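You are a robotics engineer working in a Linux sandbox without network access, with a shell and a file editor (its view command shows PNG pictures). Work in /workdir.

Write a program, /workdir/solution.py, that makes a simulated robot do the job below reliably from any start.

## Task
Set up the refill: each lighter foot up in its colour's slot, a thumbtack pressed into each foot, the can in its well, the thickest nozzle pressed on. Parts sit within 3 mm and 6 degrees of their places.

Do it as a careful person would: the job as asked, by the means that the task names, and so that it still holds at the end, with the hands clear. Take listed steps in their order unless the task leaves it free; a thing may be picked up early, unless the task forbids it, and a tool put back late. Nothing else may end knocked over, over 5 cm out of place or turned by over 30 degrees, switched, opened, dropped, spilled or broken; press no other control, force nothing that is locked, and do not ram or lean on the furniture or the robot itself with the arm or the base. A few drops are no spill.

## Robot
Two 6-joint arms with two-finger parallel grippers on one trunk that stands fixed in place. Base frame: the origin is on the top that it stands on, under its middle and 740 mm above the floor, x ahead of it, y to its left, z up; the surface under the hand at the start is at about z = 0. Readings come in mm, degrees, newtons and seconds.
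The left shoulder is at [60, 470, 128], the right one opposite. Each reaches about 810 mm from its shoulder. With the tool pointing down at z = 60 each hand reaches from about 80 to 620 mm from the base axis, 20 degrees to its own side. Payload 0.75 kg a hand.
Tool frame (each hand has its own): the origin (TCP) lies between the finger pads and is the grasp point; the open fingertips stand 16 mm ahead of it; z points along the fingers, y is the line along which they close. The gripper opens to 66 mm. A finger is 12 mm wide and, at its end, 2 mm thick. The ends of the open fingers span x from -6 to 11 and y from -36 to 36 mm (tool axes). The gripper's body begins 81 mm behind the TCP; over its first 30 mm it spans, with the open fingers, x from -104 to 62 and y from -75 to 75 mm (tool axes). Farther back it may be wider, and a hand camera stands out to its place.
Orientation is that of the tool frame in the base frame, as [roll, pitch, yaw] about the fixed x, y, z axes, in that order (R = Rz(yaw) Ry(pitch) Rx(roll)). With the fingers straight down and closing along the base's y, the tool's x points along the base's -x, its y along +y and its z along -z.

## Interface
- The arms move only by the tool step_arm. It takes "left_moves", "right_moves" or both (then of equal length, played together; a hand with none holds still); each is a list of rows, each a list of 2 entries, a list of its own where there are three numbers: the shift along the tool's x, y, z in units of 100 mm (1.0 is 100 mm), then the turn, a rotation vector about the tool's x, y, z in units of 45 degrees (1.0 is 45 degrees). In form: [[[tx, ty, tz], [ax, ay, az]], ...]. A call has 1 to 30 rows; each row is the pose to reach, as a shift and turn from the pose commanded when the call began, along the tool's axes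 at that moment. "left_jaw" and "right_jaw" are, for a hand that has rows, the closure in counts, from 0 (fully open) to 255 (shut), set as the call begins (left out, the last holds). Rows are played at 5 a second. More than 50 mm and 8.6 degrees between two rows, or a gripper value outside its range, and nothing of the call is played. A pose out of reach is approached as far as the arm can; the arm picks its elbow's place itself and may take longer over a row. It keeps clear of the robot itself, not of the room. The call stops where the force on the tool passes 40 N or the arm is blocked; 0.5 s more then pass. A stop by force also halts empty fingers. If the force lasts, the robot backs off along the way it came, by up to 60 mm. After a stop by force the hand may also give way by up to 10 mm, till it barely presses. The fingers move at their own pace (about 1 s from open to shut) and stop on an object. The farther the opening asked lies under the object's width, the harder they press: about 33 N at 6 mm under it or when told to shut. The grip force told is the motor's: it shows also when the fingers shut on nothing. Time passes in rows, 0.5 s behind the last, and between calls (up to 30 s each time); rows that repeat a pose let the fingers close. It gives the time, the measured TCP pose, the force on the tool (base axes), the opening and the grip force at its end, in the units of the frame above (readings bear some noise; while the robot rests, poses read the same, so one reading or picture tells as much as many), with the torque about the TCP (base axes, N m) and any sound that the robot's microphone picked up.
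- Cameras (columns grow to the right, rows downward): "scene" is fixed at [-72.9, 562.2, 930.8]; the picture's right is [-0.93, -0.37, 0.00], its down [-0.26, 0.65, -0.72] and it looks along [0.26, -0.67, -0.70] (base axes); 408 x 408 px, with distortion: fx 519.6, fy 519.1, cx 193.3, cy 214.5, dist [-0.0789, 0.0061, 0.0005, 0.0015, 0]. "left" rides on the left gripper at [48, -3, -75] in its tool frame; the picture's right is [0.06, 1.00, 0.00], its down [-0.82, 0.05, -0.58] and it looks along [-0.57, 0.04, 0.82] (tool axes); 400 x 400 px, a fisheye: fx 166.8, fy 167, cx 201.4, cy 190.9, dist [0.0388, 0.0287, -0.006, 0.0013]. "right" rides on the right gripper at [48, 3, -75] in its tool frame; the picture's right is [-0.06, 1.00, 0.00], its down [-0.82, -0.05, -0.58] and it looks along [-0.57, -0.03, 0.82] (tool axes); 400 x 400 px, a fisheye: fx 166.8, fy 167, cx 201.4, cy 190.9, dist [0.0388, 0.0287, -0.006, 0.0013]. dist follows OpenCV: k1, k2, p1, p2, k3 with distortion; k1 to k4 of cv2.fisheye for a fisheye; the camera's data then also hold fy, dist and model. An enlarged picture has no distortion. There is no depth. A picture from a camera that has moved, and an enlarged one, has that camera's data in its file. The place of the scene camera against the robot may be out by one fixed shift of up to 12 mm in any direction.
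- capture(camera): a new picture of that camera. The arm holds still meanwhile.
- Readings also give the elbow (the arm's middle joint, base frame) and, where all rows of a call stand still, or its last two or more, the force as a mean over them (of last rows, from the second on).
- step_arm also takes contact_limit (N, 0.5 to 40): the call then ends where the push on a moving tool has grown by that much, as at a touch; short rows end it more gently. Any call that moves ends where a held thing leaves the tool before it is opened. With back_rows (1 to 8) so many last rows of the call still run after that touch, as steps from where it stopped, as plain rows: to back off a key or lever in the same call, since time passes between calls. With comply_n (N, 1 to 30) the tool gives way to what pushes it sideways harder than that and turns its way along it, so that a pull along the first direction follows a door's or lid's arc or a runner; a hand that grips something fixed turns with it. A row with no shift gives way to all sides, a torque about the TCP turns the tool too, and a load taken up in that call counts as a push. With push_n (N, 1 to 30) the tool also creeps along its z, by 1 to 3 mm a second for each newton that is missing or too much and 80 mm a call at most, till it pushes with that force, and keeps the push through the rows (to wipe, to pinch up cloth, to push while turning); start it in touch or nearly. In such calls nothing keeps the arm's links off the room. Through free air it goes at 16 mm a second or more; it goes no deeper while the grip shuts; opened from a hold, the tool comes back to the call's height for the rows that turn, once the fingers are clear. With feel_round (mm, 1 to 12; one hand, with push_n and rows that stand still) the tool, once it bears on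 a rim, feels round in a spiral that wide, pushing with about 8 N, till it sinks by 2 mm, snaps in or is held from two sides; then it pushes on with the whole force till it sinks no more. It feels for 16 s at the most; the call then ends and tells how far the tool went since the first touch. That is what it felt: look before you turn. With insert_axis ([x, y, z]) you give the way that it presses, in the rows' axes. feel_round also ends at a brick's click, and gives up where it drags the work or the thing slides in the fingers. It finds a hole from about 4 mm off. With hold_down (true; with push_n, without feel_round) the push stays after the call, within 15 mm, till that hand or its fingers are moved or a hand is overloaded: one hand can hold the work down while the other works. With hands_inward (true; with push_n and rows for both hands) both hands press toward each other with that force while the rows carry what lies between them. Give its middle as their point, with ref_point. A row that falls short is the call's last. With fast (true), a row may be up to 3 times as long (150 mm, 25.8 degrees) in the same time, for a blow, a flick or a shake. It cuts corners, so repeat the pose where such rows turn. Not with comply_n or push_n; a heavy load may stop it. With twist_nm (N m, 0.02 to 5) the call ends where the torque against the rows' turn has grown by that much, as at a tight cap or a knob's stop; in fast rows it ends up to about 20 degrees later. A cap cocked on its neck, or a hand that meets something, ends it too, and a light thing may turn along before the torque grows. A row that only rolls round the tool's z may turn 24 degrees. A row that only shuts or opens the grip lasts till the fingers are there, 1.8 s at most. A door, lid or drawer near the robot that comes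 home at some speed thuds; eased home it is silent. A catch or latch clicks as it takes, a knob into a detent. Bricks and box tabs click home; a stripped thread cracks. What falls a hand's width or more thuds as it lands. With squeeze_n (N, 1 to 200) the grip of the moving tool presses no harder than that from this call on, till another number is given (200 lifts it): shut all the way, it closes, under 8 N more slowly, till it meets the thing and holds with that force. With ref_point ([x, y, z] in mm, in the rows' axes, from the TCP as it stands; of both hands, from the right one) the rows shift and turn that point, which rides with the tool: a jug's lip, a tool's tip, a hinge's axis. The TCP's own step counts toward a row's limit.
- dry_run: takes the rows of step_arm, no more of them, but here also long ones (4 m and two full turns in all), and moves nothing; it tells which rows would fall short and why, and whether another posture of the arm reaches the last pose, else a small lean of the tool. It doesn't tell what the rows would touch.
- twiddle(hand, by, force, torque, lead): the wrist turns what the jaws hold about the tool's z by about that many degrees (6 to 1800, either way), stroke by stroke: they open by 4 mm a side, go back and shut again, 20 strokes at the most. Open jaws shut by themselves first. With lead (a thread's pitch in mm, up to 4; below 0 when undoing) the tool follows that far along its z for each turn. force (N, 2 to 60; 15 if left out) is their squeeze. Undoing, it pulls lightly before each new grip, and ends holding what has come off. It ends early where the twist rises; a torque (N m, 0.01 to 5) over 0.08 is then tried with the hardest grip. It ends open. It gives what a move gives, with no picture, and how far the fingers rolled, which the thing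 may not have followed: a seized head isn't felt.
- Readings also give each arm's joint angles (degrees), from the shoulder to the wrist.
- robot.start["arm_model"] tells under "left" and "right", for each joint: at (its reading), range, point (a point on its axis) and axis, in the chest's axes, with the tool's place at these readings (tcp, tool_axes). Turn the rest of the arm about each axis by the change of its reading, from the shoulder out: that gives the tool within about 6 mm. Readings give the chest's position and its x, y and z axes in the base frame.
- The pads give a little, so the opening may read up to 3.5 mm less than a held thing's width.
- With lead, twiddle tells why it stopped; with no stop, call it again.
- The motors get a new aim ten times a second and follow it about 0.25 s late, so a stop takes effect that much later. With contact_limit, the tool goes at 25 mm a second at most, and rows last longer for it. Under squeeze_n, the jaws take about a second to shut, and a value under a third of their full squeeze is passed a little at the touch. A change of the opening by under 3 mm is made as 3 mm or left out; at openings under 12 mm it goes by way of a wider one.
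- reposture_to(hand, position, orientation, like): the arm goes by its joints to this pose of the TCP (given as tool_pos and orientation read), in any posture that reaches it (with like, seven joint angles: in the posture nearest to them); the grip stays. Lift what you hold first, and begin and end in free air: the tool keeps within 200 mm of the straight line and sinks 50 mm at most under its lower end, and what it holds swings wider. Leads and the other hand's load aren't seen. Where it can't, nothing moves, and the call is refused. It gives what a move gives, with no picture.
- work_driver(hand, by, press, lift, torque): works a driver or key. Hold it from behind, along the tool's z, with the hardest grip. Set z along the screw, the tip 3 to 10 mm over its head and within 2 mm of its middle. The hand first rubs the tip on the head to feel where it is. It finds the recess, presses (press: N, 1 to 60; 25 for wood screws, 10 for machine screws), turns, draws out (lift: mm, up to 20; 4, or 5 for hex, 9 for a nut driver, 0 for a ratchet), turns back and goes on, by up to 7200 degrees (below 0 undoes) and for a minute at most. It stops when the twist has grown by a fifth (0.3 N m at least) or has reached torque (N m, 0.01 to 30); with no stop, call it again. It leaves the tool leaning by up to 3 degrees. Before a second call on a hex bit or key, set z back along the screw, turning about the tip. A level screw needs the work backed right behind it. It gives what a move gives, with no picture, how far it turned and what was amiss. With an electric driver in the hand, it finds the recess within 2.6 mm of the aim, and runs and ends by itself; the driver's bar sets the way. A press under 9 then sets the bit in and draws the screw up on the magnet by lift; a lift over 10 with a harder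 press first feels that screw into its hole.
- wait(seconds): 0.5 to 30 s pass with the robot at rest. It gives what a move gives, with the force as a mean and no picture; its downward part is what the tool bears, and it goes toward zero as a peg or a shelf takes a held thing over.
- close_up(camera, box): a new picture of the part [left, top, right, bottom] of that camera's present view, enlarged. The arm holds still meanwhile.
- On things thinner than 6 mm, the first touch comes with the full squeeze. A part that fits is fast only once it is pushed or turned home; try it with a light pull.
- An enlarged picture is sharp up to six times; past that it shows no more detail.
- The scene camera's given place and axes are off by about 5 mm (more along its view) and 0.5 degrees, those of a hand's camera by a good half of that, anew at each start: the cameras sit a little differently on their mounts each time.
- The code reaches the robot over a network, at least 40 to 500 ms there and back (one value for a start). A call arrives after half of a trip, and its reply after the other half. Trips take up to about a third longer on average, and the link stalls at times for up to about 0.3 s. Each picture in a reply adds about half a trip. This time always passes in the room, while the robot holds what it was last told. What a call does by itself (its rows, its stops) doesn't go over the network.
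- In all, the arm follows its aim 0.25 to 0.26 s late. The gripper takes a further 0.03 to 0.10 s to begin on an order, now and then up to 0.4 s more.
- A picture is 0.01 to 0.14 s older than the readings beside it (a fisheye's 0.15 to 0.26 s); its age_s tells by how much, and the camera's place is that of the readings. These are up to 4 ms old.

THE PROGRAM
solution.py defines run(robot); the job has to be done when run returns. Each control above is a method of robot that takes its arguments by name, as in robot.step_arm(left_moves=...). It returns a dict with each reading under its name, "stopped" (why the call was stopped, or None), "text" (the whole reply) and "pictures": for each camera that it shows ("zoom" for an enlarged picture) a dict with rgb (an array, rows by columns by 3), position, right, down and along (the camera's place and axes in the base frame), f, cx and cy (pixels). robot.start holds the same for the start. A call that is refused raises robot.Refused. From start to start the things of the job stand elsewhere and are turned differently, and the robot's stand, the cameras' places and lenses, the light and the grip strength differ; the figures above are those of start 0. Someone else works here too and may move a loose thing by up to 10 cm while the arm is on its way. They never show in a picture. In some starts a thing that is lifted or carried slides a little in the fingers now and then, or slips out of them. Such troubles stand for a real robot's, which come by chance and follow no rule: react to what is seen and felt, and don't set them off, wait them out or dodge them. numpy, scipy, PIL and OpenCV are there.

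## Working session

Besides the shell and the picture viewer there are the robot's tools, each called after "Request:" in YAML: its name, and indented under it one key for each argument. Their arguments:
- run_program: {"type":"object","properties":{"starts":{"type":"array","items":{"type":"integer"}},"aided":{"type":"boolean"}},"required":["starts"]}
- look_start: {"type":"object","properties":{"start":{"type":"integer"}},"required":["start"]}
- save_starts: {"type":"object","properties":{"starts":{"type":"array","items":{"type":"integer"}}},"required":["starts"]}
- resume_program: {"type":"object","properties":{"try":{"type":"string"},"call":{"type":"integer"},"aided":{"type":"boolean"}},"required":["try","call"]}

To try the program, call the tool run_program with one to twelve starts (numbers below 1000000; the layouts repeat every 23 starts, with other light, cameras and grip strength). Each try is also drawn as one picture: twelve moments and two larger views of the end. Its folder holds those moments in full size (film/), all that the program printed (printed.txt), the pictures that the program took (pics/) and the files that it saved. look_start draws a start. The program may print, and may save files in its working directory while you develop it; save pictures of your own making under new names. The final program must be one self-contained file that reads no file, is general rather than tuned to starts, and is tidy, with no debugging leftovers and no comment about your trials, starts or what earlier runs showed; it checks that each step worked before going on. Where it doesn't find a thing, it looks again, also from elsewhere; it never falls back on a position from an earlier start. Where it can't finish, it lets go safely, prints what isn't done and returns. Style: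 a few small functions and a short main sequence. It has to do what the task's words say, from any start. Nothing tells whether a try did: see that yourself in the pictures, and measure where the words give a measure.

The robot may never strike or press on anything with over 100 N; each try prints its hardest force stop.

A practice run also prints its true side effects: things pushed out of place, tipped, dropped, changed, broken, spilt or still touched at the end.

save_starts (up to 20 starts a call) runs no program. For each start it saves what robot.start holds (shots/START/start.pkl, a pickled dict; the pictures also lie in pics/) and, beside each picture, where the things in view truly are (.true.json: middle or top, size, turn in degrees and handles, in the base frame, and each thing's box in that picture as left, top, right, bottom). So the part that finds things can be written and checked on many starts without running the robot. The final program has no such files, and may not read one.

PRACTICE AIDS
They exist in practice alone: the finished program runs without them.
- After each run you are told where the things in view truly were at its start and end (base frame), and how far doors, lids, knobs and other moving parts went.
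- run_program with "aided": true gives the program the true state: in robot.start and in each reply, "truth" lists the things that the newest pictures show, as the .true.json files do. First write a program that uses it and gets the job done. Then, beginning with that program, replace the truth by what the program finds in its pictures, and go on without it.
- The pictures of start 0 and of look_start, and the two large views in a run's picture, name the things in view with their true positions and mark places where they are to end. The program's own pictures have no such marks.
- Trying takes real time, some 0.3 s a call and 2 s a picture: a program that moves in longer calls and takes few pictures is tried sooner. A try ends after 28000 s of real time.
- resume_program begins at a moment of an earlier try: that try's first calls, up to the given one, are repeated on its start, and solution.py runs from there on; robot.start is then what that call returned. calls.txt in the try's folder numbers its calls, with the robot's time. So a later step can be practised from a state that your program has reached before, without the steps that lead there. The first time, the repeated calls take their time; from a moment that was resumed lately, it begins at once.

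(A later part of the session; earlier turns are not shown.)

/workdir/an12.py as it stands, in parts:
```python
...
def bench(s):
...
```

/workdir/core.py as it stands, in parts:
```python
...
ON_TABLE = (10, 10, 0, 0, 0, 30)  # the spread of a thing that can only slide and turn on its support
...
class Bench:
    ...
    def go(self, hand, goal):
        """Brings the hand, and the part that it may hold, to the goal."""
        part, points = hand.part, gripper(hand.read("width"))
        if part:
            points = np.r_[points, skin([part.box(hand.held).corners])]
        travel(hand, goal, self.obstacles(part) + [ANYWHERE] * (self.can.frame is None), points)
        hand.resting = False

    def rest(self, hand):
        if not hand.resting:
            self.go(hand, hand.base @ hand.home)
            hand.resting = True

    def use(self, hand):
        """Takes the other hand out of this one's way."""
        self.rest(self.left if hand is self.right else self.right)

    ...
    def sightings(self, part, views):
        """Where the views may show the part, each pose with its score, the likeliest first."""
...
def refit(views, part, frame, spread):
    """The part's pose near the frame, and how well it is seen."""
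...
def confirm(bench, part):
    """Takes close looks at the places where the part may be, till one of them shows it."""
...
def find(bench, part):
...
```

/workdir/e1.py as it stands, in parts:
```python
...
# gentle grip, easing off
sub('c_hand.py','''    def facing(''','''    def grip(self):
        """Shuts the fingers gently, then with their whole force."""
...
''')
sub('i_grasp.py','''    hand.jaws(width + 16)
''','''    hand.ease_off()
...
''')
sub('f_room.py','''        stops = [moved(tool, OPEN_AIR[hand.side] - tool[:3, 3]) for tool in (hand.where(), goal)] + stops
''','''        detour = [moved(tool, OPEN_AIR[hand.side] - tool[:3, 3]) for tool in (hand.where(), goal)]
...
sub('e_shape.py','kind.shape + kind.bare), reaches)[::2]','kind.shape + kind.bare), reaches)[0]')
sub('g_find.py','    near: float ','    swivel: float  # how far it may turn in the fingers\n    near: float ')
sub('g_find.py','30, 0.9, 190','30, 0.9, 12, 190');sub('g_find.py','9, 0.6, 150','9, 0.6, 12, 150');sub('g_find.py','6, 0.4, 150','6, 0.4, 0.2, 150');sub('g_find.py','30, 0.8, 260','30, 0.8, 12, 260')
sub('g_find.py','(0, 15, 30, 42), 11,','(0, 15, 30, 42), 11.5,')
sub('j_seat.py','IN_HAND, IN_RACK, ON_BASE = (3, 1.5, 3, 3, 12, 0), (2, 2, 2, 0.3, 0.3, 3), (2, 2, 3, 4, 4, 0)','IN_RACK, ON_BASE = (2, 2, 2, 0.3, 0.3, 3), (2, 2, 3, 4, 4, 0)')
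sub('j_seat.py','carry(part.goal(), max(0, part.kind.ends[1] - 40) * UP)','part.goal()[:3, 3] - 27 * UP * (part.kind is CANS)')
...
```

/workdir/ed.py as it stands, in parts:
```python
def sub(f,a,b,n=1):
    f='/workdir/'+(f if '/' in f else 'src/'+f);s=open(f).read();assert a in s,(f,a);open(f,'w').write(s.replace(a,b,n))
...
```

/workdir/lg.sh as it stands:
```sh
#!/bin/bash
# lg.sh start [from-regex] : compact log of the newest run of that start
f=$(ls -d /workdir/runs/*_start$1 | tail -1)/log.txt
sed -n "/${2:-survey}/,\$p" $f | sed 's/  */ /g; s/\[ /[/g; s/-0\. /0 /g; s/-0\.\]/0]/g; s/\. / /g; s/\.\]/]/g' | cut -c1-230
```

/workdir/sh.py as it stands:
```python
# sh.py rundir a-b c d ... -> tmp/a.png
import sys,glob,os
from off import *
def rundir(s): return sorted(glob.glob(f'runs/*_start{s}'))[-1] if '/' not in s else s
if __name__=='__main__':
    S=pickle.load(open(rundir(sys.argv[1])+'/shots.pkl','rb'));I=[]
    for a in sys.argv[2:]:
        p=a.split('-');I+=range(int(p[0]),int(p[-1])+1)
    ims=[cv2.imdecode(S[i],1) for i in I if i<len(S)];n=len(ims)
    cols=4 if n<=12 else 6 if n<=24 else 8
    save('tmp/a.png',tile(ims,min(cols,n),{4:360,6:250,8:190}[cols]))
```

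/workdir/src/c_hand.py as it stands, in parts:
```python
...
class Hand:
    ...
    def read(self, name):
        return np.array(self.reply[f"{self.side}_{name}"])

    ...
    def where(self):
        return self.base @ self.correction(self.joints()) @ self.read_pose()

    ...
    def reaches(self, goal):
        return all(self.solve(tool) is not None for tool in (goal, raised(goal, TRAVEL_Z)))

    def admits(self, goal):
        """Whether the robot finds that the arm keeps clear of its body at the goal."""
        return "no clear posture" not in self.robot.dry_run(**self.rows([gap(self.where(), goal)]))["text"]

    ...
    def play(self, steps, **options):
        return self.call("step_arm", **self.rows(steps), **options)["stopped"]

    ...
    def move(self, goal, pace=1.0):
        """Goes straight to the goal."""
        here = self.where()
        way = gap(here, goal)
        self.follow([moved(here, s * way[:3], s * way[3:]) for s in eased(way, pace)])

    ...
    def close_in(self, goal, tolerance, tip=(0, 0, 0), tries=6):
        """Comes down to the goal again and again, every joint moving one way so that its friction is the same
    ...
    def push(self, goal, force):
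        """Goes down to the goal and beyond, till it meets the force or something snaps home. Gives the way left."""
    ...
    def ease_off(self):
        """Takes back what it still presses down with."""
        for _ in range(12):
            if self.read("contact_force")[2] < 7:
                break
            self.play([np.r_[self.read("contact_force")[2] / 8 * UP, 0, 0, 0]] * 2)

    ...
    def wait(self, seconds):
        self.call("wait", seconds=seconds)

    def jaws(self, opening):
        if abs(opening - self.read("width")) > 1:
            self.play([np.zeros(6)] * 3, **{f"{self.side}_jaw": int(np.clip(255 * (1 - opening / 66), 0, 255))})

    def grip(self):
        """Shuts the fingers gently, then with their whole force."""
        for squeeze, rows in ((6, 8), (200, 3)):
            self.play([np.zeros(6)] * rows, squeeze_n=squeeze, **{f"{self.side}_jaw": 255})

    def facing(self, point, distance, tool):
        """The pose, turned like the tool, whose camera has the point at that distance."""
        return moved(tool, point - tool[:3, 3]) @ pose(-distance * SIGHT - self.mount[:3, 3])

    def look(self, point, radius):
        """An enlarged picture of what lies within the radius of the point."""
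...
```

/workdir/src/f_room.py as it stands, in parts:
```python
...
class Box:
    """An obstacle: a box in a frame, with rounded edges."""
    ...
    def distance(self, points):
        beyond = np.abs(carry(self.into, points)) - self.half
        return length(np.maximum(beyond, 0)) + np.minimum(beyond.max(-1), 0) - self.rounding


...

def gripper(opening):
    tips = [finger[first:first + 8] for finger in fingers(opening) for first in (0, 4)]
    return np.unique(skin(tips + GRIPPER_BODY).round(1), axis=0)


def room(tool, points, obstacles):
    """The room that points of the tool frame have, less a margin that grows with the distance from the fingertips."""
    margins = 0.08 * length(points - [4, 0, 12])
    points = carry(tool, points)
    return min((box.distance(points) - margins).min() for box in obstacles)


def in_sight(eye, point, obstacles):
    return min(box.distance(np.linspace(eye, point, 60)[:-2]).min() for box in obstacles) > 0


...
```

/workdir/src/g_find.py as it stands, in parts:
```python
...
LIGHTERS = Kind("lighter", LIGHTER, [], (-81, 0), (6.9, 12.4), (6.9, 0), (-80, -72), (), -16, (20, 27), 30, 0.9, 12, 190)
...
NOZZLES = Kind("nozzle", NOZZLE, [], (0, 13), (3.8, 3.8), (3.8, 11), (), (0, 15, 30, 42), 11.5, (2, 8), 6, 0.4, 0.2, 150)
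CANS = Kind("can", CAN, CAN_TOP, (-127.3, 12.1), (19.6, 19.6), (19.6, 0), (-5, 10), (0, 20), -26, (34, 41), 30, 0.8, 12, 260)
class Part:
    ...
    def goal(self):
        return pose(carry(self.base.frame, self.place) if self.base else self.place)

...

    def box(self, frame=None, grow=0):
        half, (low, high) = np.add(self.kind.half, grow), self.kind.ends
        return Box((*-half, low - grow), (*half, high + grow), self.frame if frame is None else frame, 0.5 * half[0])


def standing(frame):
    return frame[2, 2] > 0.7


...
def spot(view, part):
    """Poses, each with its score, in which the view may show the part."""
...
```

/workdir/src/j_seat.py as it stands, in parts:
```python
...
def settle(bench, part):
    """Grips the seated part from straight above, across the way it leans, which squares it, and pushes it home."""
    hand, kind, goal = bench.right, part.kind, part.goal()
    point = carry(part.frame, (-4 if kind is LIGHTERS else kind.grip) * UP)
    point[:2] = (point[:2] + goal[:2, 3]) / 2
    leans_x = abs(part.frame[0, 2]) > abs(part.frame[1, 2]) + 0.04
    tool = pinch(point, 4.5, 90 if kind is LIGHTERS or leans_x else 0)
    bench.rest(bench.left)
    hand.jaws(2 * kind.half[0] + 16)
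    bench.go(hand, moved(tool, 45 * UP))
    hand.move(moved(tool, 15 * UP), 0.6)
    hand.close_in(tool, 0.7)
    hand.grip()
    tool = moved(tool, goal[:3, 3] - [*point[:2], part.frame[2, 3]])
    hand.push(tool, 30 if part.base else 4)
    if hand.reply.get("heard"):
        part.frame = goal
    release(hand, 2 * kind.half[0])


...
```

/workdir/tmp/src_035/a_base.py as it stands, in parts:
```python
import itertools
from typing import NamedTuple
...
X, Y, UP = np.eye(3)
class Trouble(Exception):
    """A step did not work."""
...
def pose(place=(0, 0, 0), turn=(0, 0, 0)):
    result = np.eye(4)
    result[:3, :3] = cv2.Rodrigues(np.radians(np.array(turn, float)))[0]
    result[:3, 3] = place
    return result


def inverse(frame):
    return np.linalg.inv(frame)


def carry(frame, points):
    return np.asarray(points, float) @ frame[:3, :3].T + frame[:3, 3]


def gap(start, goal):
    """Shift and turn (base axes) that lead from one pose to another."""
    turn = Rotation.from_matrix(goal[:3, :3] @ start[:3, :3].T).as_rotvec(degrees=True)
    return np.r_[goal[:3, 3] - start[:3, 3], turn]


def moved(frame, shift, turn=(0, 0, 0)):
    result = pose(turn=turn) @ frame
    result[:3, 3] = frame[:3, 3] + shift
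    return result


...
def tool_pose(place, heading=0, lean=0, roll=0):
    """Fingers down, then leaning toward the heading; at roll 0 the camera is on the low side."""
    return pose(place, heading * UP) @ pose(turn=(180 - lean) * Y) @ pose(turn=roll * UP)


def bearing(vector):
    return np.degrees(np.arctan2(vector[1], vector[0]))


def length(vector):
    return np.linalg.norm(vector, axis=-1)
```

```bash
cd /workdir && ./lg.sh 5 "install tack yellow" | head -42 | cut -c1-200; echo ...; ./lg.sh 5 "2454" | head -24| cut -c1-170; echo; ./lg.sh 4 "install black" | head -36| cut -c1-200
```

```text
 991 #571 install tack yellow lighter
1007 #580 spot@56 ['[-159.4 178.7 4.4] down48 0.91']
1018 #585 pick tack yellow lighter <right open24>
1035 #591 refit@57 thumbta [-160.9 175.6 4.4] down48 0.88 moved [-1.5 -3.1 0 ] dz0.0
1035 #591 spot@58 ['[-160.9 175.6 4.4] down48 0.88']
1054 #598 close_in 4 [-0.3 0.3 -0.5] [0 0.3 0 ]
1059 #601 grip 6.1/25N/5 6.0/25N/5
1061 #602 = None [-168 168 17] head-132 lean0 roll180 w6.0
1061 #602 insert tack yellow lighter
1098 #617 refit@59 lighter [6 41.5 88.7] tilt[0 -0.2] yaw-1 0.88 moved [-0.2 -0.2 -0.9] dz0.4
1098 #619 refit@61 thumbta [11.3 46.3 119.1] tilt[4.3 -1.2] yaw-15 0.49 moved [1.9 -0.4 -0.9] dz0.1
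1136 #628 close_in 9 [-0.1 0.5 1 ] [0 0 0.2]
1136 #630 refit@63 thumbta [6.2 41.1 100.1] tilt[-1.9 0.4] yaw-15 0.54 moved [0.1 0.1 0.5] dz0.1
1140 #634 push 9.7:4(-0.1,-0.3) 8.8:5(-0.0,0.2) 7.8:7(-0.3,0.1) 7.2:10 lat [-0.7 0.1] F [-1.3 -3.4 9.6] w 6.0
1141 #635 !! the green thumbtack on the yellow lighter doesn't go in
1141 #635 PRINT At the green thumbtack on the yellow lighter: the green thumbtack on the yellow lighter doesn't go in.
1154 #640 spare_place tack yellow lighter <right open24>
1154 #642 = [-60 -158 4.5] down90 
1182 #652 push 7.8:3(0.1,-0.5) 5.3:5(-0.7,-1.0) 3.2:4(-0.6,-0.7) 2.2:4 2.0:12 lat [0.1 -0.4] F [-1.2 -1.3 12 ] w 6.0
1195 #663 spot@65 ['[-59.6 -158.2 4.4] down90 0.91']
1195 #664 pick tack yellow lighter <right open24>
1200 #668 refit@66 thumbta [-57.3 -156.4 4.5] down90 0.95 moved [2.3 1.8 0 ] dz0.0
1200 #668 spot@67 ['[-57.3 -156.4 4.5] down90 0.95']
1220 #675 close_in 4 [-0.4 -0.1 0 ] [-0.2 -0.1 0.1]
1229 #678 grip 21.8/4N/23 7.6/33N/19
1230 #679 = None [-57 -172 14] head90 lean40 roll180 w7.6
1230 #679 insert tack yellow lighter
1254 #691 refit@68 lighter [7.7 40.2 88.8] tilt[0 0] yaw-1 0.00 moved [1.5 -1.5 -0.8] dz-1.2
1254 #691 !! the yellow lighter isn't in its place
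1254 #691 PRINT At the green thumbtack on the yellow lighter: the yellow lighter isn't in its place.
1267 #696 spare_place tack yellow lighter <right open24>
1267 #698 = [-80 -218 4.5] down90 
1283 #706 push 6.3:4(1.6,-0.1) 4.0:4(1.2,0.1) 3.4:7(0.8,0.4) lat [0.8 0.4] F [-0.3 -0.5 7.1] w 7.6
1295 #716 spot@70 ['[-79.2 -218.1 4.4] down93 0.92']
1295 #717 pick tack yellow lighter <right open24>
1301 #721 refit@71 thumbta [-77.9 -218 4.4] down94 0.95 moved [1.3 0.1 0 ] dz0.0
1301 #721 spot@72 ['[-77.9 -218 4.4] down94 0.95']
1315 #727 close_in 3 [0 -0.6 0.7] [-0.1 0 -0.3]
1324 #730 grip 21.4/4N/25 7.6/33N/23
1326 #731 = None [-77 -233 14] head94 lean40 roll180 w7.5
1326 #731 insert tack yellow lighter
1351 #743 refit@73 lighter [7.5 41.2 88.6] tilt[0 0] yaw-0 0.00 moved [1.2 -0.5 -1.1] dz-1.0
...
2454 #1391 refit@149 nozzle [0.3 -73.5 140 ] tilt[-0.5 -0.4] yaw-0 0.84 moved [0 0 -0.4] dz-0.8
2454 #1391 = True 
2454 #1391 install yellow lighter
2473 #1401 spot@151 []
2473 #1401 survey 0 0 0 0
2536 #1448 = None 
 yellow lighter: [-56.5 -188.4 6.9] down106
 green thumbtack on the yellow lighter: [-41.8 -218.3 4.5] down85
2551 #1455 spot@152 ['[-54.5 -189.4 6.9] down106 0.98']
2551 #1456 pick yellow lighter <right open40>
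2562 #1462 refit@153 lighter [-52.4 -188.6 6.9] down106 0.98 moved [2.1 0.8 0 ] dz0.0
2562 #1462 spot@154 ['[-52.3 -188.6 6.9] down106 0.98']
2577 #1468 close_in 3 [0.1 -0.2 -0.4] [0.1 0.1 0.2]
2586 #1471 grip 38.1/6N/23 23.8/33N/21
2588 #1472 = None [-55 -180 14] head106 lean40 roll180 w23.8
2588 #1472 insert yellow lighter
2613 #1484 refit@155 lighter [9.3 39.7 135.7] tilt[-1.5 0.3] yaw-1 0.92 moved [-1.2 0.4 0.8] dz-0.5
2624 #1487 close_in 3 [0.1 -0.3 0.2] [-0.1 0.1 0.1]
2624 #1489 refit@157 lighter [5.5 39.9 119.4] tilt[-0.9 0 ] yaw-0 0.93 moved [-0.3 -0.3 -0.4] dz-0.1
2626 #1491 push 30.1:3(0.2,0.5) 29.0:10(1.3,1.4) lat [1.3 1.4] F [-3.2 -2.2 9.6] w 23.8
2630 #1492 ** right stopped in row 5 (right hand): it sank and bears again, or is held from two sides; None [0.1 41.4 77.8] [0.2 -2.6 0.9]
2630 #1492 feel [2.4 1.5 0.5 0.4 -2.8 0 ] [0.2 -2.6 0.9]
2633 #1494 inspect yellow lighter
2646 #1504 refit@159 lighter [6.4 40.8 87.9] tilt[0 0] yaw2 0.90 moved [0.4 0.8 0.4] dz0.0

2039 #1111 install black nozzle
2062 #1121 spot@105 ['[42 -274.1 3.8] down4 0.90']
2062 #1122 clear_away black nozzle False
2068 #1125 pick black nozzle <right open23>
2075 #1129 refit@106 nozzle [43.8 -274.2 3.8] down4 0.94 moved [1.8 -0.1 0 ] dz0.0
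2075 #1129 spot@107 ['[43.8 -274.2 3.8] down4 0.94']
2090 #1135 close_in 3 [0.7 -0.4 -0.2] [0.1 0 0.1]
2100 #1138 grip 17.8/7N/19 6.5/33N/16
2102 #1139 = None [34 -275 18] head4 lean10 roll0 w6.5
2102 #1139 spare_place black nozzle <right open23>
2102 #1141 = [-15.5 -235.5 3.8] down45 
2112 #1149 push 7.6:4(0.4,-0.1) 4.9:3(1.0,-0.4) 3.6:4(0.6,-0.1) 3.0:10 lat [0.1 -0.1] F [-1.4 -0.4 10.1] w 6.5
2126 #1159 spot@108 ['[-18 -236 3.8] down50 0.85']
2126 #1160 pick black nozzle <right open23>
2138 #1165 refit@109 nozzle [-13.9 -237.3 3.8] down50 0.93 moved [4.1 -1.3 0 ] dz0.0
2138 #1165 spot@110 ['[-13.9 -237.3 3.8] down50 0.93']
2158 #1172 close_in 4 [-0.7 0.2 -0.7] [-0.1 0.1 0.3]
2160 #1173 ** right stopped in row 2 (right hand): the force on the tool passed its limit at 46 N (the readings are from after the stop); None [-25.1 -253.8 18.1] [-0.1 0.6 2.7]
2160 #1173 !! the right arm was stopped: stopped in row 2 (right hand): the force on the tool passed its limit at 46 N (the readings are from after the stop); the commanded pose is now the measured on
2160 #1173 PRINT At the black nozzle on the blue can: the right arm was stopped: stopped in row 2 (right hand): the force on the tool passed its limit at 46 N (the readings are from after the stop); t
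2170 #1181 spot@111 ['[-17.3 -237.6 3.8] down50 0.88']
2170 #1182 pick black nozzle <right open23>
2176 #1186 refit@112 nozzle [-15.3 -236.8 3.8] down50 0.94 moved [2 0.8 0 ] dz0.0
2176 #1186 spot@113 ['[-15.3 -236.8 3.8] down50 0.94']
2186 #1191 close_in 2 [-0.6 0.3 -0.2] [0 0.2 0 ]
2189 #1193 ** right stopped in row 1 (right hand): the force on the tool passed its limit at 41 N (the readings are from after the stop); None [-26.6 -252.1 19.2] [-1.7 0.6 1.9]
2191 #1194 grip 22.9/1N/2 4.2/32N/5
2192 #1195 = None [-28 -251 15] head50 lean30 roll180 w4.0
2192 #1195 insert black nozzle
2220 #1207 refit@114 can [0.5 -74.5 135.6] tilt[0 0] yaw-0 0.94 moved [-0.2 0 1 ] dz0.9
2220 #1209 refit@116 nozzle [-4.2 -74.8 158.8] tilt[-0.3 0.1] yaw0 0.89 moved [-3.8 0 -2.1] dz0.8
2258 #1217 close_in 8 [0.1 0.2 0 ] [-0.4 0.2 0.2]
2258 #1219 refit@118 nozzle [0.9 -74.6 151.3] tilt[-0.1 -0.4] yaw-0 0.87 moved [0.5 0.1 0.5] dz1.0
2264 #1224 push 6.5:4(0.9,0.2) 5.6:4(1.0,-0.0) 5.5:5(0.8,-0.2) 5.5:7 5.4:8 lat [0.9 -0.2] F [0.5 0.4 8.4] w 3.9
2274 #1234 refit@120 can [0.5 -74.2 134.9] tilt[0 0] yaw-0 1.04 moved [-0.2 0.4 0.4] dz0.2
2274 #1236 refit@122 nozzle [2 -72.4 169.5] tilt[-0.4 -0.9] yaw-0 0.87 moved [0.1 0 -0.1] dz0.4
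```

```bash
cd /workdir && rm -f tmp/a.png; python sh.py 5 59-66 68-69 
```

```text
(no output)
```

View /workdir/tmp/a.png

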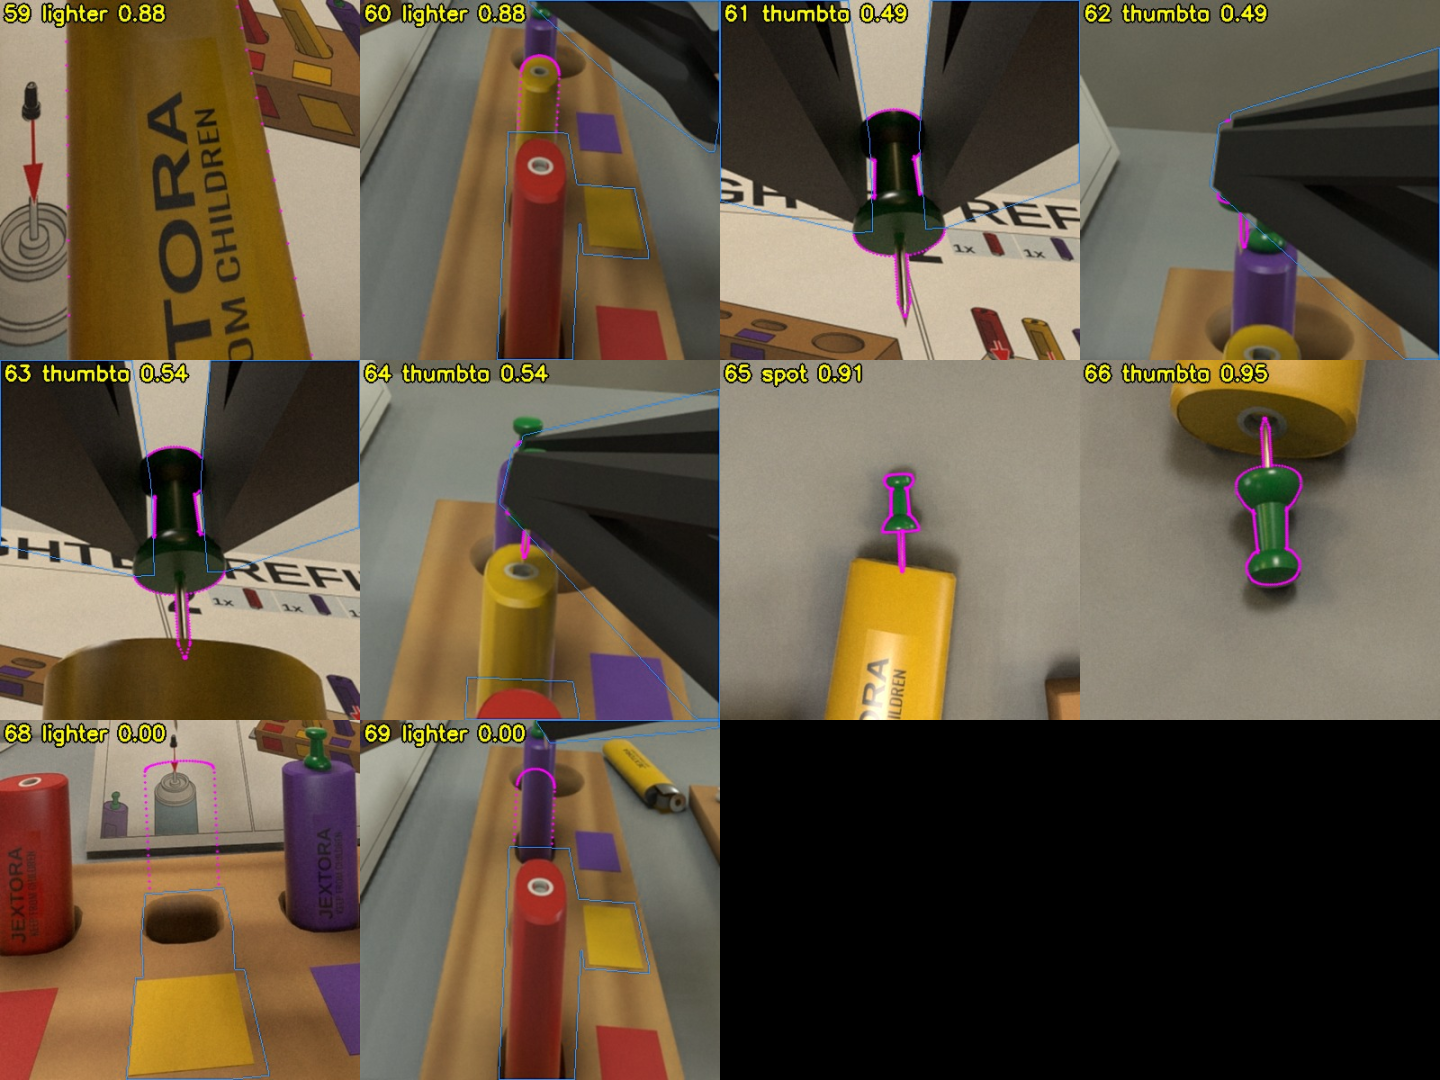

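```bash
cd /workdir && ./lg.sh 10 "install tack red" | head -14 | cut -c1-170;  ./lg.sh 10 "2351" | grep -v "refit@\|close_in\|push" | head -40 | cut -c1-170; ./lg.sh 8 "install tack red" | head -24 | cut -c1-170; cat an16.py an17.py
```

```text
1994 #1137 install tack red lighter
2009 #1145 spot@97 ['[-4.1 224.3 4.4] down-161 0.91']
2024 #1151 clear_away tack red lighter False
2024 #1152 pick tack red lighter <left open24>
2040 #1158 refit@98 thumbta [-4.2 224.2 4.4] down-161 0.92 moved [-0.1 0 0 ] dz0.0
2040 #1158 spot@99 ['[-4.2 224.2 4.4] down-161 0.92']
2055 #1164 close_in 3 [0 0.1 0.3] [0 0.1 -0.1]
2065 #1167 grip 8.5/5N/2 8.5/6N/2
2066 #1168 = None [2 226 18] head-161 lean10 roll0 w8.5
2066 #1168 spare_place tack red lighter <left open24>
2066 #1168 !! there is no free place for the green thumbtack on the red lighter
2066 #1168 PRINT At the green thumbtack on the red lighter: there is no free place for the green thumbtack on the red lighter.
2090 #1170 spare_place tack red lighter <left open24>
2090 #1170 !! there is no free place for the green thumbtack on the red lighter
2351 #1192 spare_place tack red lighter <left open24>
2351 #1192 !! there is no free place for the green thumbtack on the red lighter
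2351 #1192 PRINT At the end: there is no free place for the green thumbtack on the red lighter.
2388 #1197 inspect purple lighter
2406 #1207 = True 
2406 #1207 inspect yellow lighter
2415 #1215 = True 
2415 #1215 inspect red lighter
2418 #1216 ** right stopped in row 8 (left hand): the held thing left the tool; thud [4.7 89 158.3] [-4.1 -5.3 -2.4]
2418 #1216 !! the right arm was stopped: stopped in row 8 (left hand): the held thing left the tool; the commanded pose is now the measured one
2418 #1216 inspect tack purple lighter
2426 #1224 = True 
2426 #1224 inspect tack yellow lighter
2434 #1232 = True 
2434 #1232 install red lighter
2437 #1234 inspect red lighter
2446 #1242 = True 
2446 #1242 settle red lighter
2493 #1257 grip 14.2/5N/4 13.7/28N/2
2498 #1261 inspect red lighter
2517 #1271 = True 
2517 #1271 install tack red lighter
2534 #1280 spot@112 []
2534 #1280 survey 0 0 0 0
2644 #1344 spot@113 ['[-203.1 153.9 127.3] tilt[0 0] yaw0 0.95']
2648 #1348 = None 
 green thumbtack on the red lighter: [16.5 141.8 4.4] down41
 blue can: [-203.4 154.3 127.3] tilt[0 0] yaw-0
 black nozzle on the blue can: [10.3 -58.9 9.8] down-10 | [-196.5 58.8 0 ] tilt[0 0] yaw-0
2658 #1352 spot@115 ['[16.4 141.1 4.4] down46 0.93']
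2658 #1352 clear_away tack red lighter False
2670 #1355 !! the green thumbtack on the red lighter can't be gripped
2670 #1355 PRINT At the green thumbtack on the red lighter: the green thumbtack on the red lighter can't be gripped.
2684 #1361 spot@116 ['[16.6 140.9 4.5] down47 0.93']
2684 #1361 clear_away tack red lighter False
2695 #1364 !! the green thumbtack on the red lighter can't be gripped
2695 #1364 PRINT At the green thumbtack on the red lighter: the green thumbtack on the red lighter can't be gripped.
2708 #1370 spot@117 ['[16.7 140.9 4.5] down47 0.93']
2708 #1370 clear_away tack red lighter False
2719 #1373 !! the green thumbtack on the red lighter can't be gripped
1688 #1032 install tack red lighter
1709 #1041 spot@87 ['[81.7 -9.1 4.4] down171 0.95']
1709 #1042 clear_away tack red lighter False
1715 #1045 pick tack red lighter <right open24>
1728 #1050 refit@88 thumbta [81.7 -9.1 4.4] down171 0.00 moved [0 0 0] dz0.0
1728 #1050 spot@89 []
1728 #1050 !! the green thumbtack on the red lighter isn't as it was
1728 #1050 PRINT At the green thumbtack on the red lighter: the green thumbtack on the red lighter isn't as it was.
1749 #1059 spot@90 []
1749 #1059 survey 0 0 0 0
1842 #1118 spot@91 ['[-197.3 159.4 127.3] tilt[0 0] yaw-0 0.88']
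1846 #1122 refit@92 can [-199.1 158.1 127.3] tilt[0 0] yaw0 0.92 moved [-1.8 -1.3 0 ] dz0.0
1846 #1122 = None 
 green thumbtack on the red lighter: [89.6 42.4 4.4] down-29
 blue can: [-199.1 158.1 127.3] tilt[0 0] yaw0
 black nozzle on the blue can: [6.1 -144.1 0 ] tilt[0 0] yaw-0 | [-0.6 -56.9 9.8] down167 | [-109.8 -126.9 3.8] down-170
1856 #1126 spot@93 ['[78.1 49.1 4.4] down151 0.94']
1856 #1126 clear_away tack red lighter False
1865 #1128 !! the green thumbtack on the red lighter can't be gripped
1865 #1128 PRINT At the green thumbtack on the red lighter: the green thumbtack on the red lighter can't be gripped.
1877 #1134 spot@94 ['[78.2 49.3 4.4] down151 0.91']
1877 #1134 clear_away tack red lighter False
1886 #1137 !! the green thumbtack on the red lighter can't be gripped
1886 #1137 PRINT At the green thumbtack on the red lighter: the green thumbtack on the red lighter can't be gripped.
from an12 import *
def layout(s):
    b=bench(s);P,b.furniture,b.leaflet=pickle.load(open(f'cache/layout{s}.pkl','rb'))
    for p,(c,f) in zip(b.parts,P): p.colour,p.frame=c,f
    return b
def gtxt(p,g):
    T=p.frame@inverse(g.held);return '%s%d'%(g.hand.side[0].upper(),np.degrees(np.arccos(np.clip(-T[2,2],-1,1)))+.5)
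def plan(b,p):
    g=final_grasp(b,p)
    if g: return 'f'+gtxt(p,g)[1:]
    for least in (6,1,-1,-3):
        g=any_grasp(b,p,b.obstacles(p),least)
        if g: return 'a%d:%s'%(least,gtxt(p,g))
    return 'NONE'
if __name__=='__main__':
  for s in map(int,sys.argv[1:]):
    t=time.time();b=layout(s);o=[]
    g=next(filter(None,(any_grasp(b,b.can,b.obstacles(b.can),l) for l in (6,1,-1,-3))),None)
    if g and WORK_ZONE.distance(b.can.middle())<0:
        try: b.can.frame=spare_place(b,b.can,g);o.append('can->%s'%b.can.middle()[:2].astype(int))
        except Trouble as e: o.append(str(e))
    else: o.append('can stays %s %s'%(b.can.middle()[:2].astype(int),g is not None))
    for p in b.parts:
        if p is b.can or p.frame is None: continue
        r=plan(b,p);o.append(p.colour[0]+(str(p.middle()[:2].astype(int)) if r[0]!='f' and r[:2]!='a1' else ' ')+r);p.frame=p.goal();p.seated=True
    print(s,'%.0fs'%(time.time()-t),' | '.join(x for x in o if ' f' not in x and ' a1' not in x).replace('[ ','[').replace('  ',' '),flush=True)
from an16 import *
np.set_printoptions(precision=0)
def diag(b,p,n=2):
    obs=b.obstacles(p);rows=[]
    for g in grasps(p,p.frame,(b.right,b.left)):
        T=p.frame@inverse(g.held);H=hover_pose(p,p.frame,g);pts=gripper(g.opening)
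        r=min(room(s,pts,obs) for s in (T,moved(T,20*UP),moved(T,45*UP)));
        if r<-12: continue
        k=int(np.argmin([min(room(s,pts,[o]) for s in (T,moved(T,20*UP),moved(T,45*UP))) for o in obs]))
        if not g.hand.reaches(T): continue
        rows.append((r,'%s lean%.0f head%.0f %s open%.0f r%.1f(o%d) hov%.0f%s%s'%(g.hand.side[0],np.degrees(np.arccos(np.clip(-T[2,2],-1,1))),bearing(T[:3,2]-1e-3*T[:3,0]),'r0' if T[2,0]<0 else 'r180',g.opening,r,k,room(H,pts,obs),'' if g.hand.reaches(H) else ' noreach','' if in_sight(carry(H,g.hand.mount[:3,3]),look_point(p,p.frame),obs) else ' nosight')))
    rows.sort(key=lambda x:-x[0]);return [x[1] for x in rows[:n]]
if __name__=='__main__':
  for s,i in [tuple(map(int,a.split(':'))) for a in sys.argv[1:]]:
    b=layout(s);p=b.parts[i]
    if p is not b.can: b.can.frame=pose((-400,400,127.3))
    print(s,p.name[:12],p.middle().astype(int),'up' if standing(p.frame) else 'down%.0f'%bearing(-p.frame[:3,2]),'leaflet x at y: %.0f'%next(x for x in range(40,300) if b.leaflet.distance(np.array([x,p.middle()[1],2.]))<0 or x==299),plan(b,p))
    for t in diag(b,p): print('     ',t)
```

```bash
cd /workdir && cp -r src tmp/src_036 && cat ed.py && cat > src/i_grasp.py <<'EOF'


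# ---------------------------------------------------------------- choosing a grasp

PAD = np.array([(x, 0, 16.7 - back) for back in np.arange(0, 40, 0.5)
                for x in np.linspace(-1.2 - 0.475 * back, 8.9 + 0.266 * back, 15)])
SPARE_SPOTS = np.array([(x, y, 0) for x in range(-260, 70, 20) for y in range(-280, 260, 20)], float)
WORK_ZONE = Box((-160, -140, -20), (300, 300, 300))  # what the hands need round the rack


class Grasp(NamedTuple):
    hand: Hand
    held: np.ndarray  # the part in the tool frame
    opening: float


def pinch(point, depth, heading=0, lean=0, roll=0):
    """The tool pose with the point amid the pads and their lowest corner by the depth under it."""
    pad = carry(tool_pose(point, heading, lean, roll), PAD)
    middle = pad[np.abs(pad[:, 2] - pad[:, 2].min() - depth) < 0.6].mean(0)
    return tool_pose(2 * point - middle, heading, lean, roll)


def handy_grasps(part, frame, hand):
    """Ways to take the part by the end that goes up, the handiest first."""
    point = carry(frame, part.kind.grip * UP)
    if standing(frame):
        tools = [pinch(point, 4.5, heading, lean) for lean in part.kind.leans for heading in sorted(range(-180, 180, 20), key=abs)]
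    else:
        tools = [pinch(point, point[2] - part.level(frame), bearing(-frame[:3, 2]), lean, 180) for lean in (40, 30, 20, 10, 0)]
    return [Grasp(hand, inverse(tool) @ frame, 2 * part.kind.half[1] + slack) for slack in (15, 7) for tool in tools]


def odd_grasps(part, hands):
    """Ways to take the part from all sides, also off the pads' middle or with one finger higher.
    Each comes with its drawback, in millimetres of room."""
    kind, frame = part.kind, part.frame
    span = 3.5 if standing(frame) or np.ptp(kind.ends) < 30 else 28
    for turn, lean, roll in itertools.product(range(0, 360, 15), (0, 10, 20, 30, 42, 55), (0, 180)):
        heading = bearing(-frame[:3, 2]) + turn
        ahead, across = pose(turn=heading * UP)[:3, :2].T
        askew = min(abs(across @ frame[:3, 2]), 1)
        width = 2 * kind.half[1] * np.sqrt(1 - askew ** 2) + np.ptp(kind.ends) * askew
        if width > 50 or roll and not lean:
            continue
        point = carry(frame, kind.grip * UP) if standing(frame) else part.middle() * askew + part.centre(frame) * (1 - askew)
        tool = pinch(point, 4.5 if standing(frame) else point[2] - part.level(frame), heading, lean, roll)
        for hand, slack, shift, tilt in itertools.product(hands, (15, 7), (0, 1, -1), (0, 1, -1)):
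            rise = abs(tilt) * 0.1 * (width + slack)
            aimed = pose(point + shift * span * ahead + rise * UP, 12 * tilt * ahead) @ pose(-point) @ tool
            drawback = 1.2 * askew + lean / 50 + 0.9 * (abs(shift) + abs(tilt) + (slack < 10)) + 1.5 * hands.index(hand)
            yield drawback, Grasp(hand, inverse(aimed) @ frame, width + slack)


def look_point(part, frame):
    return frame[:3, 3] if part.kind is CANS and standing(frame) else part.centre(frame)


def hover_pose(part, frame, grasp):
    """From here, turned as for the grasp, the hand takes its last look."""
    return grasp.hand.facing(look_point(part, frame), min(part.kind.near, 190), frame @ inverse(grasp.held))


def workable(part, frame, grasp, obstacles, least=1):
    """The room with which the hand can look at the part in this frame and come down on it; None if it is under the least."""
    hand, points, rooms = grasp.hand, gripper(round(grasp.opening)), []
    tool, hover = frame @ inverse(grasp.held), hover_pose(part, frame, grasp)
    for stop in (tool, moved(tool, 20 * UP), moved(tool, 45 * UP), hover):
        rooms.append(room(stop, points, obstacles))
        if rooms[-1] <= least:
            return None
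    seen = in_sight(carry(hover, hand.mount[:3, 3]), look_point(part, frame), obstacles)
    return min(rooms) if seen and hand.reaches(tool) and hand.reaches(hover) else None


def admitted(bench, frame, grasp):
    """Whether the grasp hasn't failed here before, and the robot itself has nothing against it."""
    tool = frame @ inverse(grasp.held)
    return all(length(gap(tool, missed)) > 5 for missed in bench.missed) and grasp.hand.admits(moved(tool, -6 * UP))


def seating(bench, part, held):
    """The part's goal, turned about its axis so that the right hand can bring it there; None if it can't."""
    goals = [part.goal() @ pose(turn=turn * UP) for turn in range(0, 360, 180 if part.kind is LIGHTERS else 15)]
    tools = [goal @ inverse(held) for goal in goals]
    if tools[0][2, 0] > 0.1 or abs(tools[0][2, 1]) > 0.3 or part.base and tools[0][2, 2] > -0.25:
        return None
    for tool in sorted(tools, key=lambda tool: abs(bearing(tool[:3, 2] - tool[:3, 0])))[:7]:
        if room(tool, gripper(2 * part.kind.half[1] + 15), bench.obstacles(part, part.base)) > 1 and bench.right.reaches(tool):
            return tool @ held
    return None


def final_grasp(bench, part):
    """A grasp in which the right hand can take the part straight to its place."""
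    obstacles = bench.obstacles(part)
    return next((grasp for grasp in handy_grasps(part, part.frame, bench.right) if workable(part, part.frame, grasp, obstacles)
                 and seating(bench, part, grasp.held) is not None and admitted(bench, part.frame, grasp)), None)


def easiest_grasp(bench, part, *but):
    """The grasp by either hand that has the most room for its drawback, and the measure of that."""
    obstacles = [box for box in bench.obstacles(part, *but) if box.distance(part.middle()) < 330]
    best, best_ease = None, -9
    for drawback, grasp in sorted(odd_grasps(part, [bench.right, bench.left]), key=lambda way: way[0]):
        least = max(best_ease + drawback + 0.2, -5)
        spare = workable(part, part.frame, grasp, obstacles, least) if least < 4 else None
        if spare is not None and admitted(bench, part.frame, grasp):
            best, best_ease = grasp, min(spare, 4) - drawback
    return best, best_ease


def laid(part, grasp, middle, heading):
    """The part on the table at that spot. What stands on its head is tipped, so that it falls over."""
    place = part.frame
    if place[2, 2] < -0.7:
        tool = place @ inverse(grasp.held)
        place = moved(place, 0, np.copysign(50, tool[2, 0] - 0.1) * tool[:3, 1])
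    place = moved(place, 0, (heading - (45 if standing(place) else bearing(-place[:3, 2]))) * UP)
    return moved(place, (middle - part.middle(place)) * [1, 1, 0] - part.level(place) * UP)


def spare_place(bench, part, grasp):
    """A free place to which the hand can take the part, and from which the right hand can take it on."""
    obstacles = bench.obstacles(part)
    later = obstacles + [lighter.box(lighter.goal(), 14) for lighter in bench.lighters]
    free = np.min([box.distance(SPARE_SPOTS + 5 * UP) for box in later[1:]], 0)
    if part.kind is CANS and standing(part.frame):
        costs = -np.minimum(free, 3 * WORK_ZONE.distance(SPARE_SPOTS))
    else:
        away = length(SPARE_SPOTS - part.middle())
        costs = np.maximum(away, 200 - 2 * away) - 20 * np.minimum(free - np.ptp(part.kind.ends) / 2 - 30, 0)
        costs += 200 * (SPARE_SPOTS[:, 0] < -230)
    spots = SPARE_SPOTS[np.argsort(costs)]
    for middle, heading, onward in [*itertools.product(spots[:130], (45, 0, 90, -45), [0]),
                                    *itertools.product(spots[:250], range(-90, 270, 45), [4])]:
        place = laid(part, grasp, middle, heading)
        then = handy_grasps(part, place, bench.right)[onward]
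        if (workable(part, place, grasp, obstacles, -1) is not None and workable(part, place, then, later)
                and admitted(bench, place, grasp) and admitted(bench, place, then)):
            return place
    return part.frame


# ---------------------------------------------------------------- picking up and putting down

def holding(hand, part):
    low, high = part.kind.widths
    return low < hand.read("width") < max(high, min(np.ptp(part.kind.ends), 25)) + 1


def last_look(bench, part, grasp):
    """Hovers over the part and finds it once more."""
    hand, kind, frame = grasp.hand, part.kind, part.frame
    hand.jaws(66)
    bench.go(hand, hover_pose(part, frame, grasp))
    hand.wait(1)
    upright_can = kind is CANS and standing(frame)
    view = hand.look(look_point(part, frame), 45 if upright_can else 12 + np.ptp(kind.ends) / 2)
    found, score = refit([view], part, frame, (10, 10, 0, 0, 0, 0) if abs(frame[2, 2]) > 0.7 else ON_TABLE)
    rival = 0 if upright_can else max([0] + [fit[1] for fit in bench.sightings(part, [view])])
    if (score < max(0.65, rival - 0.04) or length(gap(frame, found)) > 15
            or workable(part, found, grasp, bench.obstacles(part), -8) is None):
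        raise Trouble(f"the {part.name} isn't as it was")
    part.frame, part.hints = found, [found]


def pick(bench, part, grasp):
    hand = grasp.hand
    bench.use(hand)
    bench.missed.append(part.frame @ inverse(grasp.held))
    last_look(bench, part, grasp)
    tool, upright = part.frame @ inverse(grasp.held), standing(part.frame)
    hand.jaws(grasp.opening)
    hand.move(moved(tool, 45 * UP))
    hand.move(moved(tool, 15 * UP), 0.6)
    hand.close_in(moved(tool, 0 if upright else 6 * UP), 0.8 if grasp.opening < 32 else 1.5)
    if not upright:
        hand.push(tool, 3.5)
    hand.grip(gently=upright)
    hand.part, hand.grasp = part, grasp
    hand.held = moved(grasp.held, (inverse(hand.where()) @ part.frame - grasp.held)[:3, 3] * [1, 0, 1] * upright)
    hand.move(moved(hand.where(), 45 * UP), 0.6)
    if not holding(hand, part):
        raise Trouble(f"the {part.name} isn't in the hand")
    bench.missed.pop()


def release(hand, width):
    """Opens the fingers a little and draws them back."""
    hand.ease_off()
    hand.jaws(min(width + 16, 66))
    hand.part = None
    tool = hand.where()
    hand.move(moved(tool, 20 * (UP - tool[:3, 2])), 0.6)


def put_down(bench, hand):
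    part, grasp = hand.part, hand.grasp
    bench.use(hand)
    place = spare_place(bench, part, grasp)
    tool = place @ inverse(grasp.held)
    bench.go(hand, moved(tool, 30 * UP))
    hand.move(moved(tool, 10 * UP), 0.6)
    hand.push(tool, 3)
    part.frame, part.hints = place, [place]
    release(hand, hand.read("width"))


def clear_away(bench, part):
    """Lays the part on a free place, or else a neighbour that leaves the hand too little room."""
    bench.rest(bench.left)
    bench.rest(bench.right)
    grasp, ease = easiest_grasp(bench, part)
    for other in bench.parts if ease < 0 else ():
        near = other is not part and other.frame is not None and not other.seated and other.box().distance(part.middle()) < 100
        if near and min(easiest_grasp(bench, part, other)[1], easiest_grasp(bench, other)[1]) > ease + 1.5:
            return confirm(bench, other) and clear_away(bench, other)
    if grasp is None:
        raise Trouble(f"the {part.name} can't be gripped")
    pick(bench, part, grasp)
    return put_down(bench, grasp.hand)


def fetch(bench, part):
    """Takes the part into the right hand. Where it lies awkwardly, it is laid elsewhere first."""
    for _ in range(4):
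        find(bench, part)
        bench.use(bench.right)
        grasp = final_grasp(bench, part)
        if grasp:
            return pick(bench, part, grasp)
        clear_away(bench, part)
    raise Trouble(f"the {part.name} lies awkwardly")
EOF
python - <<'EOF'
from ed import *
sub('g_find.py','''    def box(self, frame=None, grow=0):''','''    def centre(self, frame):
        """The middle of its coloured part."""
        heights = np.vstack(self.kind.shape)[:, 2]
        return carry(frame, (heights.min() + heights.max()) / 2 * UP)

    def level(self, frame):
        """The height of what it rests on."""
        return -self.kind.ends[0] * -1 + frame[2, 3] if standing(frame) else carry(frame, np.vstack(self.kind.shape))[:, 2].min()

    def box(self, frame=None, grow=0):''')
sub('g_find.py','''-self.kind.ends[0] * -1 + frame[2, 3]''','''frame[2, 3] + self.kind.ends[0]''')
sub('c_hand.py','''    def grip(self):
        """Shuts the fingers gently, then with their whole force."""
        for squeeze, rows in ((6, 8), (200, 3)):
            self.play([np.zeros(6)] * rows, squeeze_n=squeeze, **{f"{self.side}_jaw": 255})''','''    def grip(self, gently):
        """Shuts the fingers with their whole force, perhaps gently at first."""
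        for squeeze in (6, 200)[not gently:]:
            self.play([np.zeros(6)] * 6, squeeze_n=squeeze, **{f"{self.side}_jaw": 255})''')
sub('f_room.py','''def gripper(opening):''','''@functools.cache
def gripper(opening):''')
sub('a_base.py','import itertools','import functools\nimport itertools')
sub('j_seat.py','hand.grip()','hand.grip(gently=kind is NOZZLES)')
sub('i_grasp.py','hand.grip(gently=upright)','hand.grip(gently=upright and part.kind is NOZZLES)')
EOF
cat an12.py; cat off.py
```

```text
def sub(f,a,b,n=1):
    f='/workdir/'+(f if '/' in f else 'src/'+f);s=open(f).read();assert a in s,(f,a);open(f,'w').write(s.replace(a,b,n))
def cut(f,a,b,new):
    f='/workdir/'+(f if '/' in f else 'src/'+f);s=open(f).read();i=s.index(a);j=s.index(b,i+1) if b else len(s);open(f,'w').write(s[:i]+new+s[j:])
# offline bench for a start from the stored survey
from off import *
import time,os,core
np.set_printoptions(precision=0)
def load(s):
    L,HH,n=pickle.load(open(sorted(glob.glob(f'runs/02[35]_start{s}/log.pkl'))[-1],'rb'));V=[]
    for side,p,d,T in L:
        v=mkview(d);v.covers=[carry(T,f) for f in fingers(66)];v.side=side;v.scale=length(p-v.camera[:3,3])/v.lens[0,0]*1.1;V.append(v)
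    for side in('left','right'):
        g=np.median([table_grey(v) for v in V if v.side==side],0)
        for v in V:
            if v.side==side: v.grey=g
    return V
def bench(s):
    S=pickle.load(open(f'shots/{s}/start.pkl','rb'))
    class R: start=S
    b=Bench(R);key='_'.join(str(x) for x in S['pictures']['right']['position'])
    for h in (b.right,b.left):
        h.faults,h.base=pickle.load(open(f'cache/{h.side}_{key}.pkl','rb'));h.admits=lambda g:True
    base=b.right.base
    b.furniture += post(base @ pose((60, -470, 0)), 103, 22) + post(base @ pose((60, -470, 0)), 75, 200) + post(base, 58, 900)
    return b
def surveyed(s):
    b=bench(s);V=load(s);it=iter(V);b.look=lambda *a:next(it,None);sc={}
    f=b.sightings
    def sg(p,v): r=f(p,v);sc[p]=r;return r
    b.sightings=sg
    def cf(bb,p): p.frame=p.hints[0] if p.hints else None
    core.confirm=cf;core.STATIONS=[(0,0,0)]*len(V);survey(b,(0,0,0),0);return b,sc
if __name__=='__main__':
  for s in map(int,sys.argv[1:]):
    t=time.time();b,sc=surveyed(s);o=[]
    for p in b.parts:
        R=sc[p]
        if not R or p.frame is None: o.append(p.colour[0]+' none');continue
        same=[(f,x) for f,x in R if length(p.middle(f)-p.middle())<15]
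        o.append('%s%s'%(p.colour[0],p.middle()[:2].astype(int))+'/'.join('%d%s'%(x*100,'u' if standing(f) else '' if f[:3,2]@p.frame[:3,2]>0 else 'R') for f,x in same[:3])+(' alt%d'%(100*max([0]+[x for f,x in R if length(p.middle(f)-p.middle())>15])) if p.kind is NOZZLES else ''))
    print(s,'%.0fs'%(time.time()-t),' '.join(o).replace('[ ','[').replace('  ',' '),flush=True)
    pickle.dump(([(p.colour,p.frame) for p in b.parts],b.furniture,b.leaflet),open(f'cache/layout{s}.pkl','wb'))
import pickle,numpy as np,cv2,sys,glob
from core import *
np.set_printoptions(precision=2,suppress=True,linewidth=200)
def mkview(d):
    v=View.__new__(View);v.__dict__.update(d);return v
def save(f,im): cv2.imwrite(f,np.ascontiguousarray(np.clip(im,0,255).astype(np.uint8)[:,:,::-1]))
def ortho(v,x0,x1,y0,y1,z,s):
    xs=x1-(np.arange(int((x1-x0)*s))+.5)/s;ys=y1-(np.arange(int((y1-y0)*s))+.5)/s
    Xx,Yy=np.meshgrid(xs,ys,indexing='ij');P=np.stack([Xx,Yy,np.full(Xx.shape,z)],-1)
    uv=v.pixels(P).astype(np.float32)
    return cv2.remap(v.rgb,uv[...,0],uv[...,1],cv2.INTER_CUBIC),v.holds(P)
def grid(im,x1,y1,s,step=10):
    im=np.clip(im,0,255).astype(np.uint8).copy();o=im.copy()
    for i in range(0,im.shape[0],int(step*s)): cv2.line(o,(0,i),(im.shape[1],i),(0,255,255),1);cv2.putText(im,str(int(x1-i/s)),(0,i),0,.35,(255,255,255),1)
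    for j in range(0,im.shape[1],int(step*s)): cv2.line(o,(j,0),(j,im.shape[0]),(0,255,255),1);cv2.putText(im,str(int(y1-j/s)),(j,10+10*(j//int(step*s)%2)),0,.35,(255,255,255),1)
    return cv2.addWeighted(im,.8,o,.2,0)
def tile(ims,cols,size=400):
    ims=[cv2.resize(np.clip(i,0,255).astype(np.uint8),(size,size),interpolation=cv2.INTER_CUBIC if i.shape[0]<size else cv2.INTER_AREA) for i in ims]
    while len(ims)%cols: ims.append(ims[0]*0)
    return np.vstack([np.hstack(ims[i:i+cols]) for i in range(0,len(ims),cols)])
def drawn(v,shape,frame,covers=(),gain=1.3):
    im=np.clip(v.rgb*gain,0,255).astype(np.uint8).copy()
    h=painted(v,covers,3)
    cv2.drawContours(im,cv2.findContours(h.astype(np.uint8),0,1)[0],-1,(0,120,255),1)
    for p in v.pixels(carry(frame,rim_points(v,shape,frame,h))): cv2.circle(im,tuple((p*16).astype(int)),12,(255,0,255),-1,16,4)
    return im
```

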